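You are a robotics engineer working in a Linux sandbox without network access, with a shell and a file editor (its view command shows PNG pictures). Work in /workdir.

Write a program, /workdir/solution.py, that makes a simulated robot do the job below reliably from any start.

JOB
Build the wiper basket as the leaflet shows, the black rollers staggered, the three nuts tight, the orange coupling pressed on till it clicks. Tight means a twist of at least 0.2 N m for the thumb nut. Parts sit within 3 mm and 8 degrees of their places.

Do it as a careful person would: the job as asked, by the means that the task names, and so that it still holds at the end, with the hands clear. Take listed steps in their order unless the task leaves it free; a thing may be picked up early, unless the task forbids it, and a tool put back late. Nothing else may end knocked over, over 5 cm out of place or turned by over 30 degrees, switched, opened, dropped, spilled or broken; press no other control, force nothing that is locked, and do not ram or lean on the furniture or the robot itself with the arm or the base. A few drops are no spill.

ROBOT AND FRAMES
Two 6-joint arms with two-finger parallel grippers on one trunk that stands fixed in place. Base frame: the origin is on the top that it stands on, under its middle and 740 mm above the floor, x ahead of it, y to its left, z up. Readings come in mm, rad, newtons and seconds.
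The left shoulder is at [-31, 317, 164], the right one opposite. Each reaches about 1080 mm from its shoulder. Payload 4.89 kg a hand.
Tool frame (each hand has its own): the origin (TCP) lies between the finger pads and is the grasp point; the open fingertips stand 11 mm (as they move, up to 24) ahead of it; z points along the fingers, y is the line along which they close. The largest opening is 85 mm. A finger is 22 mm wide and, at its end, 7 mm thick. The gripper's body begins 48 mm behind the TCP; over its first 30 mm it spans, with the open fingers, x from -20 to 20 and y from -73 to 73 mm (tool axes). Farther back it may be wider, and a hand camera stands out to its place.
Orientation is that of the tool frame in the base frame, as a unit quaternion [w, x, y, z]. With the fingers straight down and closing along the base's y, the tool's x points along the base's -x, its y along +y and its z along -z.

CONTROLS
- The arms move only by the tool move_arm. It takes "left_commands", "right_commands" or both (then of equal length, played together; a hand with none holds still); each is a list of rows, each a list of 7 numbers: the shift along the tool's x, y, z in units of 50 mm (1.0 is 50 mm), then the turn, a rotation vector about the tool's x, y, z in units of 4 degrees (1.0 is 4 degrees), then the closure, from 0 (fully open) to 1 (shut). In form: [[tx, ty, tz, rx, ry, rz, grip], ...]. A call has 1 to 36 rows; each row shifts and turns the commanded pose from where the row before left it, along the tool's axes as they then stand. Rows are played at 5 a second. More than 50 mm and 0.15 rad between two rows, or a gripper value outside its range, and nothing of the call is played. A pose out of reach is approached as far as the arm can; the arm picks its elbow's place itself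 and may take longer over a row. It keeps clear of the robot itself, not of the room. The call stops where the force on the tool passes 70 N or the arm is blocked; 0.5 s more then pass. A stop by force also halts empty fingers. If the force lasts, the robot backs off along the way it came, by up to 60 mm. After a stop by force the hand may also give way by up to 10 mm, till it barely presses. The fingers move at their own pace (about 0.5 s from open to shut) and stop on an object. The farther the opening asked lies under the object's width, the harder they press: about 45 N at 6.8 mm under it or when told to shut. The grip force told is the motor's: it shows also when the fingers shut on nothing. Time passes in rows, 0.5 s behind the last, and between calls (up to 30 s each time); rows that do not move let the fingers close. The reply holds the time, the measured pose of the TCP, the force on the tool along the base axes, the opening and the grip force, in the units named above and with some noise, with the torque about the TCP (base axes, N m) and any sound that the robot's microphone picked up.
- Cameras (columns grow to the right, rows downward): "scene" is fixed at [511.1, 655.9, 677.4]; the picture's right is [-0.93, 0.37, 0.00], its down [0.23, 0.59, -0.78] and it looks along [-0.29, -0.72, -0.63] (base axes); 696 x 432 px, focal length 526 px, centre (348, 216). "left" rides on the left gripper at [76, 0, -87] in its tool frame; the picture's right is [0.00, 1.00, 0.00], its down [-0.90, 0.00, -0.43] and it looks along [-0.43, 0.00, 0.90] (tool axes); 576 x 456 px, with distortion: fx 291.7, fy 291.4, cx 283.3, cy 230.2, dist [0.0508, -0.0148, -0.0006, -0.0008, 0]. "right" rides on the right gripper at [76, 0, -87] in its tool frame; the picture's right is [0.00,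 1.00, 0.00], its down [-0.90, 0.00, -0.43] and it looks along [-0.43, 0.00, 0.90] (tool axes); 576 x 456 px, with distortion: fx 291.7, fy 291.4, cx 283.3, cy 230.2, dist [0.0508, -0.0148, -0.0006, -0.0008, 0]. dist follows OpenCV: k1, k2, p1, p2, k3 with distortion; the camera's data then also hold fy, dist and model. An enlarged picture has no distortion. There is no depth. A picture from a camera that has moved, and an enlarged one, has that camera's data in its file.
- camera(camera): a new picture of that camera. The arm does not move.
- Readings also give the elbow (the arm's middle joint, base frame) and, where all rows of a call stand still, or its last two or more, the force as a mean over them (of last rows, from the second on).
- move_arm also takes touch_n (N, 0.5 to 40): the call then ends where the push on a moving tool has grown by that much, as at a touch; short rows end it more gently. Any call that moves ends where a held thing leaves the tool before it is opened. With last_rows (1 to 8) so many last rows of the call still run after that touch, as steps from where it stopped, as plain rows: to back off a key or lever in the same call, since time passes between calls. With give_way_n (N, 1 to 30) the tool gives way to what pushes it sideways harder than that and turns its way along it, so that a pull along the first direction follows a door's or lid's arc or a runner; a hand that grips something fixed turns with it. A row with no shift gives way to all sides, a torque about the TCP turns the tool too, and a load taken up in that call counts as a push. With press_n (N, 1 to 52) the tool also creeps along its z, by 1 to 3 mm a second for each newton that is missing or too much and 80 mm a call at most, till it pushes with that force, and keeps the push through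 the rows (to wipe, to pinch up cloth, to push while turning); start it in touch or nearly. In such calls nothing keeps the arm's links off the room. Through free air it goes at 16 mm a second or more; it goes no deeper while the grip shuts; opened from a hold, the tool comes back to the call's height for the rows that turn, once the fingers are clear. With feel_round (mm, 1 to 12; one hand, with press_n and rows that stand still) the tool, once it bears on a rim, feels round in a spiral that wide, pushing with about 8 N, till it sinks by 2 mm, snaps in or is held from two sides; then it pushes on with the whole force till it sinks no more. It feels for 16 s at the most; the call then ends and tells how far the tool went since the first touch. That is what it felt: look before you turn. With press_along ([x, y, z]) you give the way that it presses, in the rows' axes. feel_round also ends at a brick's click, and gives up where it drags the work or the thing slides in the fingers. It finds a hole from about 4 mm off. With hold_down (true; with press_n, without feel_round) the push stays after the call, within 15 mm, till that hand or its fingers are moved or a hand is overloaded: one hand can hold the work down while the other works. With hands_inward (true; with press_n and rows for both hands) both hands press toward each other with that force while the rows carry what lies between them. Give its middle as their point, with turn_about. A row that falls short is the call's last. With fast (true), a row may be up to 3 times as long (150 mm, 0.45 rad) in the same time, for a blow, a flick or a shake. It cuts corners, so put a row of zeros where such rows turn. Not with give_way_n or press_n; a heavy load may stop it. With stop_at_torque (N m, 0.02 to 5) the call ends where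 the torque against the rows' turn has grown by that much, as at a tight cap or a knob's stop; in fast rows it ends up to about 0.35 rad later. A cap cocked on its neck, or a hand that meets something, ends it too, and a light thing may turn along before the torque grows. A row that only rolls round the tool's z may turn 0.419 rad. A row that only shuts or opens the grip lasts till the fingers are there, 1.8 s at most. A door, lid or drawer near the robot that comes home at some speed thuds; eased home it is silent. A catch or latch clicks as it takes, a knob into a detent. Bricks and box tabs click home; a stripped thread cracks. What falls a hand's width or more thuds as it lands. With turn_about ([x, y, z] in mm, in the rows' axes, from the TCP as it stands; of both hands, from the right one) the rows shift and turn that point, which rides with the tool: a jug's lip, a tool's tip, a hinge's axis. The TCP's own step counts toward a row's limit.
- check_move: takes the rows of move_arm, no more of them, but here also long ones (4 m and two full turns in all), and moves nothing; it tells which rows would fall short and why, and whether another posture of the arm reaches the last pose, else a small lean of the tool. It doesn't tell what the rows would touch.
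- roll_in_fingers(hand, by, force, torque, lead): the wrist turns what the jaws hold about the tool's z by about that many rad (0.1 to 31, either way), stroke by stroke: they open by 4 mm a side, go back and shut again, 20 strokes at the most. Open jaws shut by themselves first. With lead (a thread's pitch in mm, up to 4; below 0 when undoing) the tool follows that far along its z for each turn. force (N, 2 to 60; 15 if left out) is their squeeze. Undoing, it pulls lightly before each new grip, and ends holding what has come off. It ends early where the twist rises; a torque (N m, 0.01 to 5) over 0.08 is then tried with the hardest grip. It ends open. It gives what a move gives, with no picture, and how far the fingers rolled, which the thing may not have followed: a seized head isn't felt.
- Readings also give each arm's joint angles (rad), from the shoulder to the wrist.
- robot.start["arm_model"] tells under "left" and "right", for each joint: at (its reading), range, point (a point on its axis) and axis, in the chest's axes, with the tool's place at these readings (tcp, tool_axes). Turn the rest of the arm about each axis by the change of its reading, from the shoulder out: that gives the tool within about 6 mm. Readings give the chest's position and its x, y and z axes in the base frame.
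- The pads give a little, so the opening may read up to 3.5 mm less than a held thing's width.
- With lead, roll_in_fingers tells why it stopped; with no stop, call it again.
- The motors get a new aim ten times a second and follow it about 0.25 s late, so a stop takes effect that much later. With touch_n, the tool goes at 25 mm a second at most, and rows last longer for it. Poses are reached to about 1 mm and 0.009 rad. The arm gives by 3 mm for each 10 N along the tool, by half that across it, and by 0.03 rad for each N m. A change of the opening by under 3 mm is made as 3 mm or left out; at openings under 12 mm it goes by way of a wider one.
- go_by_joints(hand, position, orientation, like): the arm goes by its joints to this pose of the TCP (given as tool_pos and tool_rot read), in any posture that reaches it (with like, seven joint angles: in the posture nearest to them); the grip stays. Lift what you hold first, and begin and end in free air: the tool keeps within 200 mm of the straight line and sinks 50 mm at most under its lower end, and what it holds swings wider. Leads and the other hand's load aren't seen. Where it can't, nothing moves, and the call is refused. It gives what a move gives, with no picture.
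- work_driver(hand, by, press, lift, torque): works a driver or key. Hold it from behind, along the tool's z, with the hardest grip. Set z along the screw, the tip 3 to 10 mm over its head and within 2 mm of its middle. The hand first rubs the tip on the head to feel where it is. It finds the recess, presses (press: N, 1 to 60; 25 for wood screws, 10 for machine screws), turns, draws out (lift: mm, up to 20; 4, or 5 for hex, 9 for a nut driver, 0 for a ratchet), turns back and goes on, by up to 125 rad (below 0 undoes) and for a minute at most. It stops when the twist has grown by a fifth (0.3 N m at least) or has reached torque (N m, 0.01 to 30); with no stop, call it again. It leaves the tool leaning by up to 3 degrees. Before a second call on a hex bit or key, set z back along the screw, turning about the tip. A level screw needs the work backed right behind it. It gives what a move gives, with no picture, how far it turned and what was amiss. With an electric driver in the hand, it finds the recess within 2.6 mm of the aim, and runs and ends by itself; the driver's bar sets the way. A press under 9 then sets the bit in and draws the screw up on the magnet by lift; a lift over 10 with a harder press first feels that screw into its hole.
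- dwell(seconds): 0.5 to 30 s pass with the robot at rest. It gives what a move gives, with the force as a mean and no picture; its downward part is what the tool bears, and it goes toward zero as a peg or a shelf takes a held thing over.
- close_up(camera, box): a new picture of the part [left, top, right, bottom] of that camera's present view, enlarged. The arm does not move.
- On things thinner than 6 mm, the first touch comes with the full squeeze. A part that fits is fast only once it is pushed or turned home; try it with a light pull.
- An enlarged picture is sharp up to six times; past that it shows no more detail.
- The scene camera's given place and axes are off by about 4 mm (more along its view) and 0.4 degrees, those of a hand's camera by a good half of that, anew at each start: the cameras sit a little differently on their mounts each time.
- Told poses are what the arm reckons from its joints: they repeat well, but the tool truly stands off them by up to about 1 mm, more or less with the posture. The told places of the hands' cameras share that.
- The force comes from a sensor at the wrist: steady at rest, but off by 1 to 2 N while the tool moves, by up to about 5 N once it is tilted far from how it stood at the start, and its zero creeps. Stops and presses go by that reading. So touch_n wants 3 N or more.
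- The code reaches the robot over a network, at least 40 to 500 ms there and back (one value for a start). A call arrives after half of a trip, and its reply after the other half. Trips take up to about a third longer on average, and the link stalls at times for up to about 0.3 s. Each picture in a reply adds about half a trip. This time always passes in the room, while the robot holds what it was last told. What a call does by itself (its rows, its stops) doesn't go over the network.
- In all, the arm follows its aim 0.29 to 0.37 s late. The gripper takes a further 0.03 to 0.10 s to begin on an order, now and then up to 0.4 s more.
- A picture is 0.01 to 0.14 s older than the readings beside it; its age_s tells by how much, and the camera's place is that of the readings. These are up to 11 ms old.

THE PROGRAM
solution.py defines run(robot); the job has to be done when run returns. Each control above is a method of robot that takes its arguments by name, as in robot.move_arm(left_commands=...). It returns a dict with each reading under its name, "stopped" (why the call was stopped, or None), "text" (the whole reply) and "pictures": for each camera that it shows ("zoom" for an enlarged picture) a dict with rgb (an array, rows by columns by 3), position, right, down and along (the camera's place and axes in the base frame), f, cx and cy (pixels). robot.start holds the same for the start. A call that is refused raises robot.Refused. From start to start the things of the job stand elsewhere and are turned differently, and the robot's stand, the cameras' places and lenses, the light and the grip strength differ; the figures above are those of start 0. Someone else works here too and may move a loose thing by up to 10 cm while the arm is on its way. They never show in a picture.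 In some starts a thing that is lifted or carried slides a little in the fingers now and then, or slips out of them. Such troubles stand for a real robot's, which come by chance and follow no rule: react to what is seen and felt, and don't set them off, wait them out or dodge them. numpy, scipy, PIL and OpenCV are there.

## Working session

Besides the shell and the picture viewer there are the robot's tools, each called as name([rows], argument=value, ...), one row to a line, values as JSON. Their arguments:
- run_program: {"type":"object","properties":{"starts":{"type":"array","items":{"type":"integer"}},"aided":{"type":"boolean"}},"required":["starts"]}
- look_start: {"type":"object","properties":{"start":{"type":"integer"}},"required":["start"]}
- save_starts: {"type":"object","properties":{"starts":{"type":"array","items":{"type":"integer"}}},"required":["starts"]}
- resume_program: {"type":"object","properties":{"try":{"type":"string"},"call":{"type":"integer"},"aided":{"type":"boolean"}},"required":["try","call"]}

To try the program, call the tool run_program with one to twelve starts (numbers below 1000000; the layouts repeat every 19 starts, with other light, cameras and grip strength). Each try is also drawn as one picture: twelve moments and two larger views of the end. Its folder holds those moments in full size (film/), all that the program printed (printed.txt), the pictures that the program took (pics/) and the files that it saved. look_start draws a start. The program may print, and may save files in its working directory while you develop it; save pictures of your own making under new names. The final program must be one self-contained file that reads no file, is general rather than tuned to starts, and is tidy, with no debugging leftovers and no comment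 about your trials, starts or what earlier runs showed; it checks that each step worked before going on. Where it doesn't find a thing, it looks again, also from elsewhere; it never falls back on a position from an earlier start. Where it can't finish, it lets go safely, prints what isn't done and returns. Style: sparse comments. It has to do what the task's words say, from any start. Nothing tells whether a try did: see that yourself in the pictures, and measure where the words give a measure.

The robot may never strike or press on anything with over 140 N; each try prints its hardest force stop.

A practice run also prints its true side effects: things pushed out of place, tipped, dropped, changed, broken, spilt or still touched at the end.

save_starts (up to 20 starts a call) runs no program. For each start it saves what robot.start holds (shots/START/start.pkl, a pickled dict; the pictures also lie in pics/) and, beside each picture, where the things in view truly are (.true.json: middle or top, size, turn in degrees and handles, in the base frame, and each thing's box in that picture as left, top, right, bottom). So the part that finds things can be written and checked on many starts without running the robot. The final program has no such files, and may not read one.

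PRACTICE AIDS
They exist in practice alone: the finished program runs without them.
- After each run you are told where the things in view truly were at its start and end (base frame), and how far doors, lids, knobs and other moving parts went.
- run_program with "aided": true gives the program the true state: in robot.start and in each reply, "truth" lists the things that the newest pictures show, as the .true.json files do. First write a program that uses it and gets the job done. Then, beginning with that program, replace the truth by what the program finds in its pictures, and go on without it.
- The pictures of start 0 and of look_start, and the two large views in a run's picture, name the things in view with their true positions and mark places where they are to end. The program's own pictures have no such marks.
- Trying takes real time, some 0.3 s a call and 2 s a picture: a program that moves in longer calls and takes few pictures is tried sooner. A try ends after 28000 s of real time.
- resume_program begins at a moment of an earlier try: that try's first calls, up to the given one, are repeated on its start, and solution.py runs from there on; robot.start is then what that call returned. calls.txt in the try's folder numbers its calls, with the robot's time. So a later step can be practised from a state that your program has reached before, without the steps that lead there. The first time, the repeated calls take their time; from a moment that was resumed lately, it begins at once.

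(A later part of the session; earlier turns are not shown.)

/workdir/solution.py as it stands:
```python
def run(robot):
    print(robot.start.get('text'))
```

resume_program(try="047_start260", call=455)

```text
start 260: the program ran to its end; ended at 1234 s after 0 calls; force stops 0; side effects: wb coupling is still touched; picture: runs/049_start260/film.png
truly, at the start (base frame, mm): wiper frame middle [127.0, -25.0, 73.0], turned 77.0 degrees; short roller middle [292.0, -314.0, 13.0], turned 94.0 degrees; long roller middle [-17.0, -236.0, 23.0], turned 99.0 degrees; long roller middle [94.0, -221.0, 23.0], turned 58.0 degrees; long roller middle [-12.0, -85.0, 23.0], turned 116.0 degrees; short roller middle [294.0, -254.0, 13.0], turned 86.0 degrees; long roller middle [170.0, -327.0, 23.0], turned 55.0 degrees; long roller middle [70.0, -126.0, 23.0], turned 90.0 degrees; long roller middle [160.0, -188.0, 23.0], turned 111.0 degrees; short roller middle [283.0, -115.0, 13.0], turned 83.0 degrees; top plate middle [63.0, 163.0, 20.0], turned 72.0 degrees; thumb nut middle [230.0, 87.0, 8.0], turned 57.0 degrees; thumb nut middle [163.0, 201.0, 8.0], turned 83.0 degrees; thumb nut middle [262.0, 229.0, 8.0], turned 70.0 degrees; drive coupling middle [190.0, 297.0, 16.0], turned 64.0 degrees
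truly, at the end (base frame, mm): wiper frame middle [129.0, -21.0, 73.0], turned 75.0 degrees; short roller middle [103.0, -47.0, 117.0], turned 71.0 degrees; long roller middle [164.0, -30.0, 107.0], turned 94.0 degrees; long roller middle [103.0, -47.0, 37.0], turned 117.0 degrees; short roller middle [119.0, 14.0, 72.0], turned -31.0 degrees; long roller middle [119.0, 14.0, 107.0], turned 10.0 degrees; long roller middle [119.0, 14.0, 37.0], turned 98.0 degrees; long roller middle [164.0, -30.0, 62.0], turned 116.0 degrees; short roller middle [164.0, -30.0, 27.0], turned 92.0 degrees; top plate middle [128.0, -21.0, 151.0], turned 75.0 degrees; thumb nut middle [164.0, -31.0, 144.0], turned 43.0 degrees; thumb nut middle [103.0, -47.0, 144.0], turned -10.0 degrees; thumb nut middle [119.0, 13.0, 144.0], turned -15.0 degrees; drive coupling middle [129.0, -21.0, 175.0], turned 64.0 degrees; leaflet middle [-170.0, -96.0, 133.0], turned 93.0 degrees
clock: 1233.6
left_tool_pos: [128.9, -21.0, 214.1]
left_tool_rot: [0.001, 0.256, 0.967, 0.002]
left_contact_force: [-4.3, 3.7, 17.1]
left_mean force: [-3.78, 3.31, 17.76]
left_wrist_torque: [0.18, 0.01, 0.03]
left_finger_gap: 0.0
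left_gripper_force: 21.0
left_joint angles: [1.114, -0.103, 0.0, 2.014, 1.911, 1.574, 0.595]
left_elbow: [34.0, 455.9, 587.1]
right_tool_pos: [301.0, -439.1, 331.2]
right_tool_rot: [-0.001, 0.0, 1.0, -0.002]
right_contact_force: [0.8, 0.5, 0.6]
right_mean force: [0.65, 0.26, 0.4]
right_wrist_torque: [-0.07, 0.13, 0.02]
right_finger_gap: 0.0
right_gripper_force: 25.6
right_joint angles: [-0.66, -0.719, 0.0, 2.061, 1.344, 1.576, -0.66]
right_elbow: [-157.3, -243.0, 484.0]
left joints allow a turn about the tool's z of: [3.491, -2.443]
chest position: [-0.1, 0.2, 164.0]
chest axes: [[1.0, 0.0, 0.0001], [0.0, 1.0, 0.0], [-0.0001, 0.0, 1.0]]
heard: snap
```

```bash
cd /workdir && cp final_047.py solution.py && cmp solution.py runs/047_start260/solution.py && echo restored && python3 -m py_compile solution.py && wc -l solution.py
```

```text
restored
1884 solution.py
```

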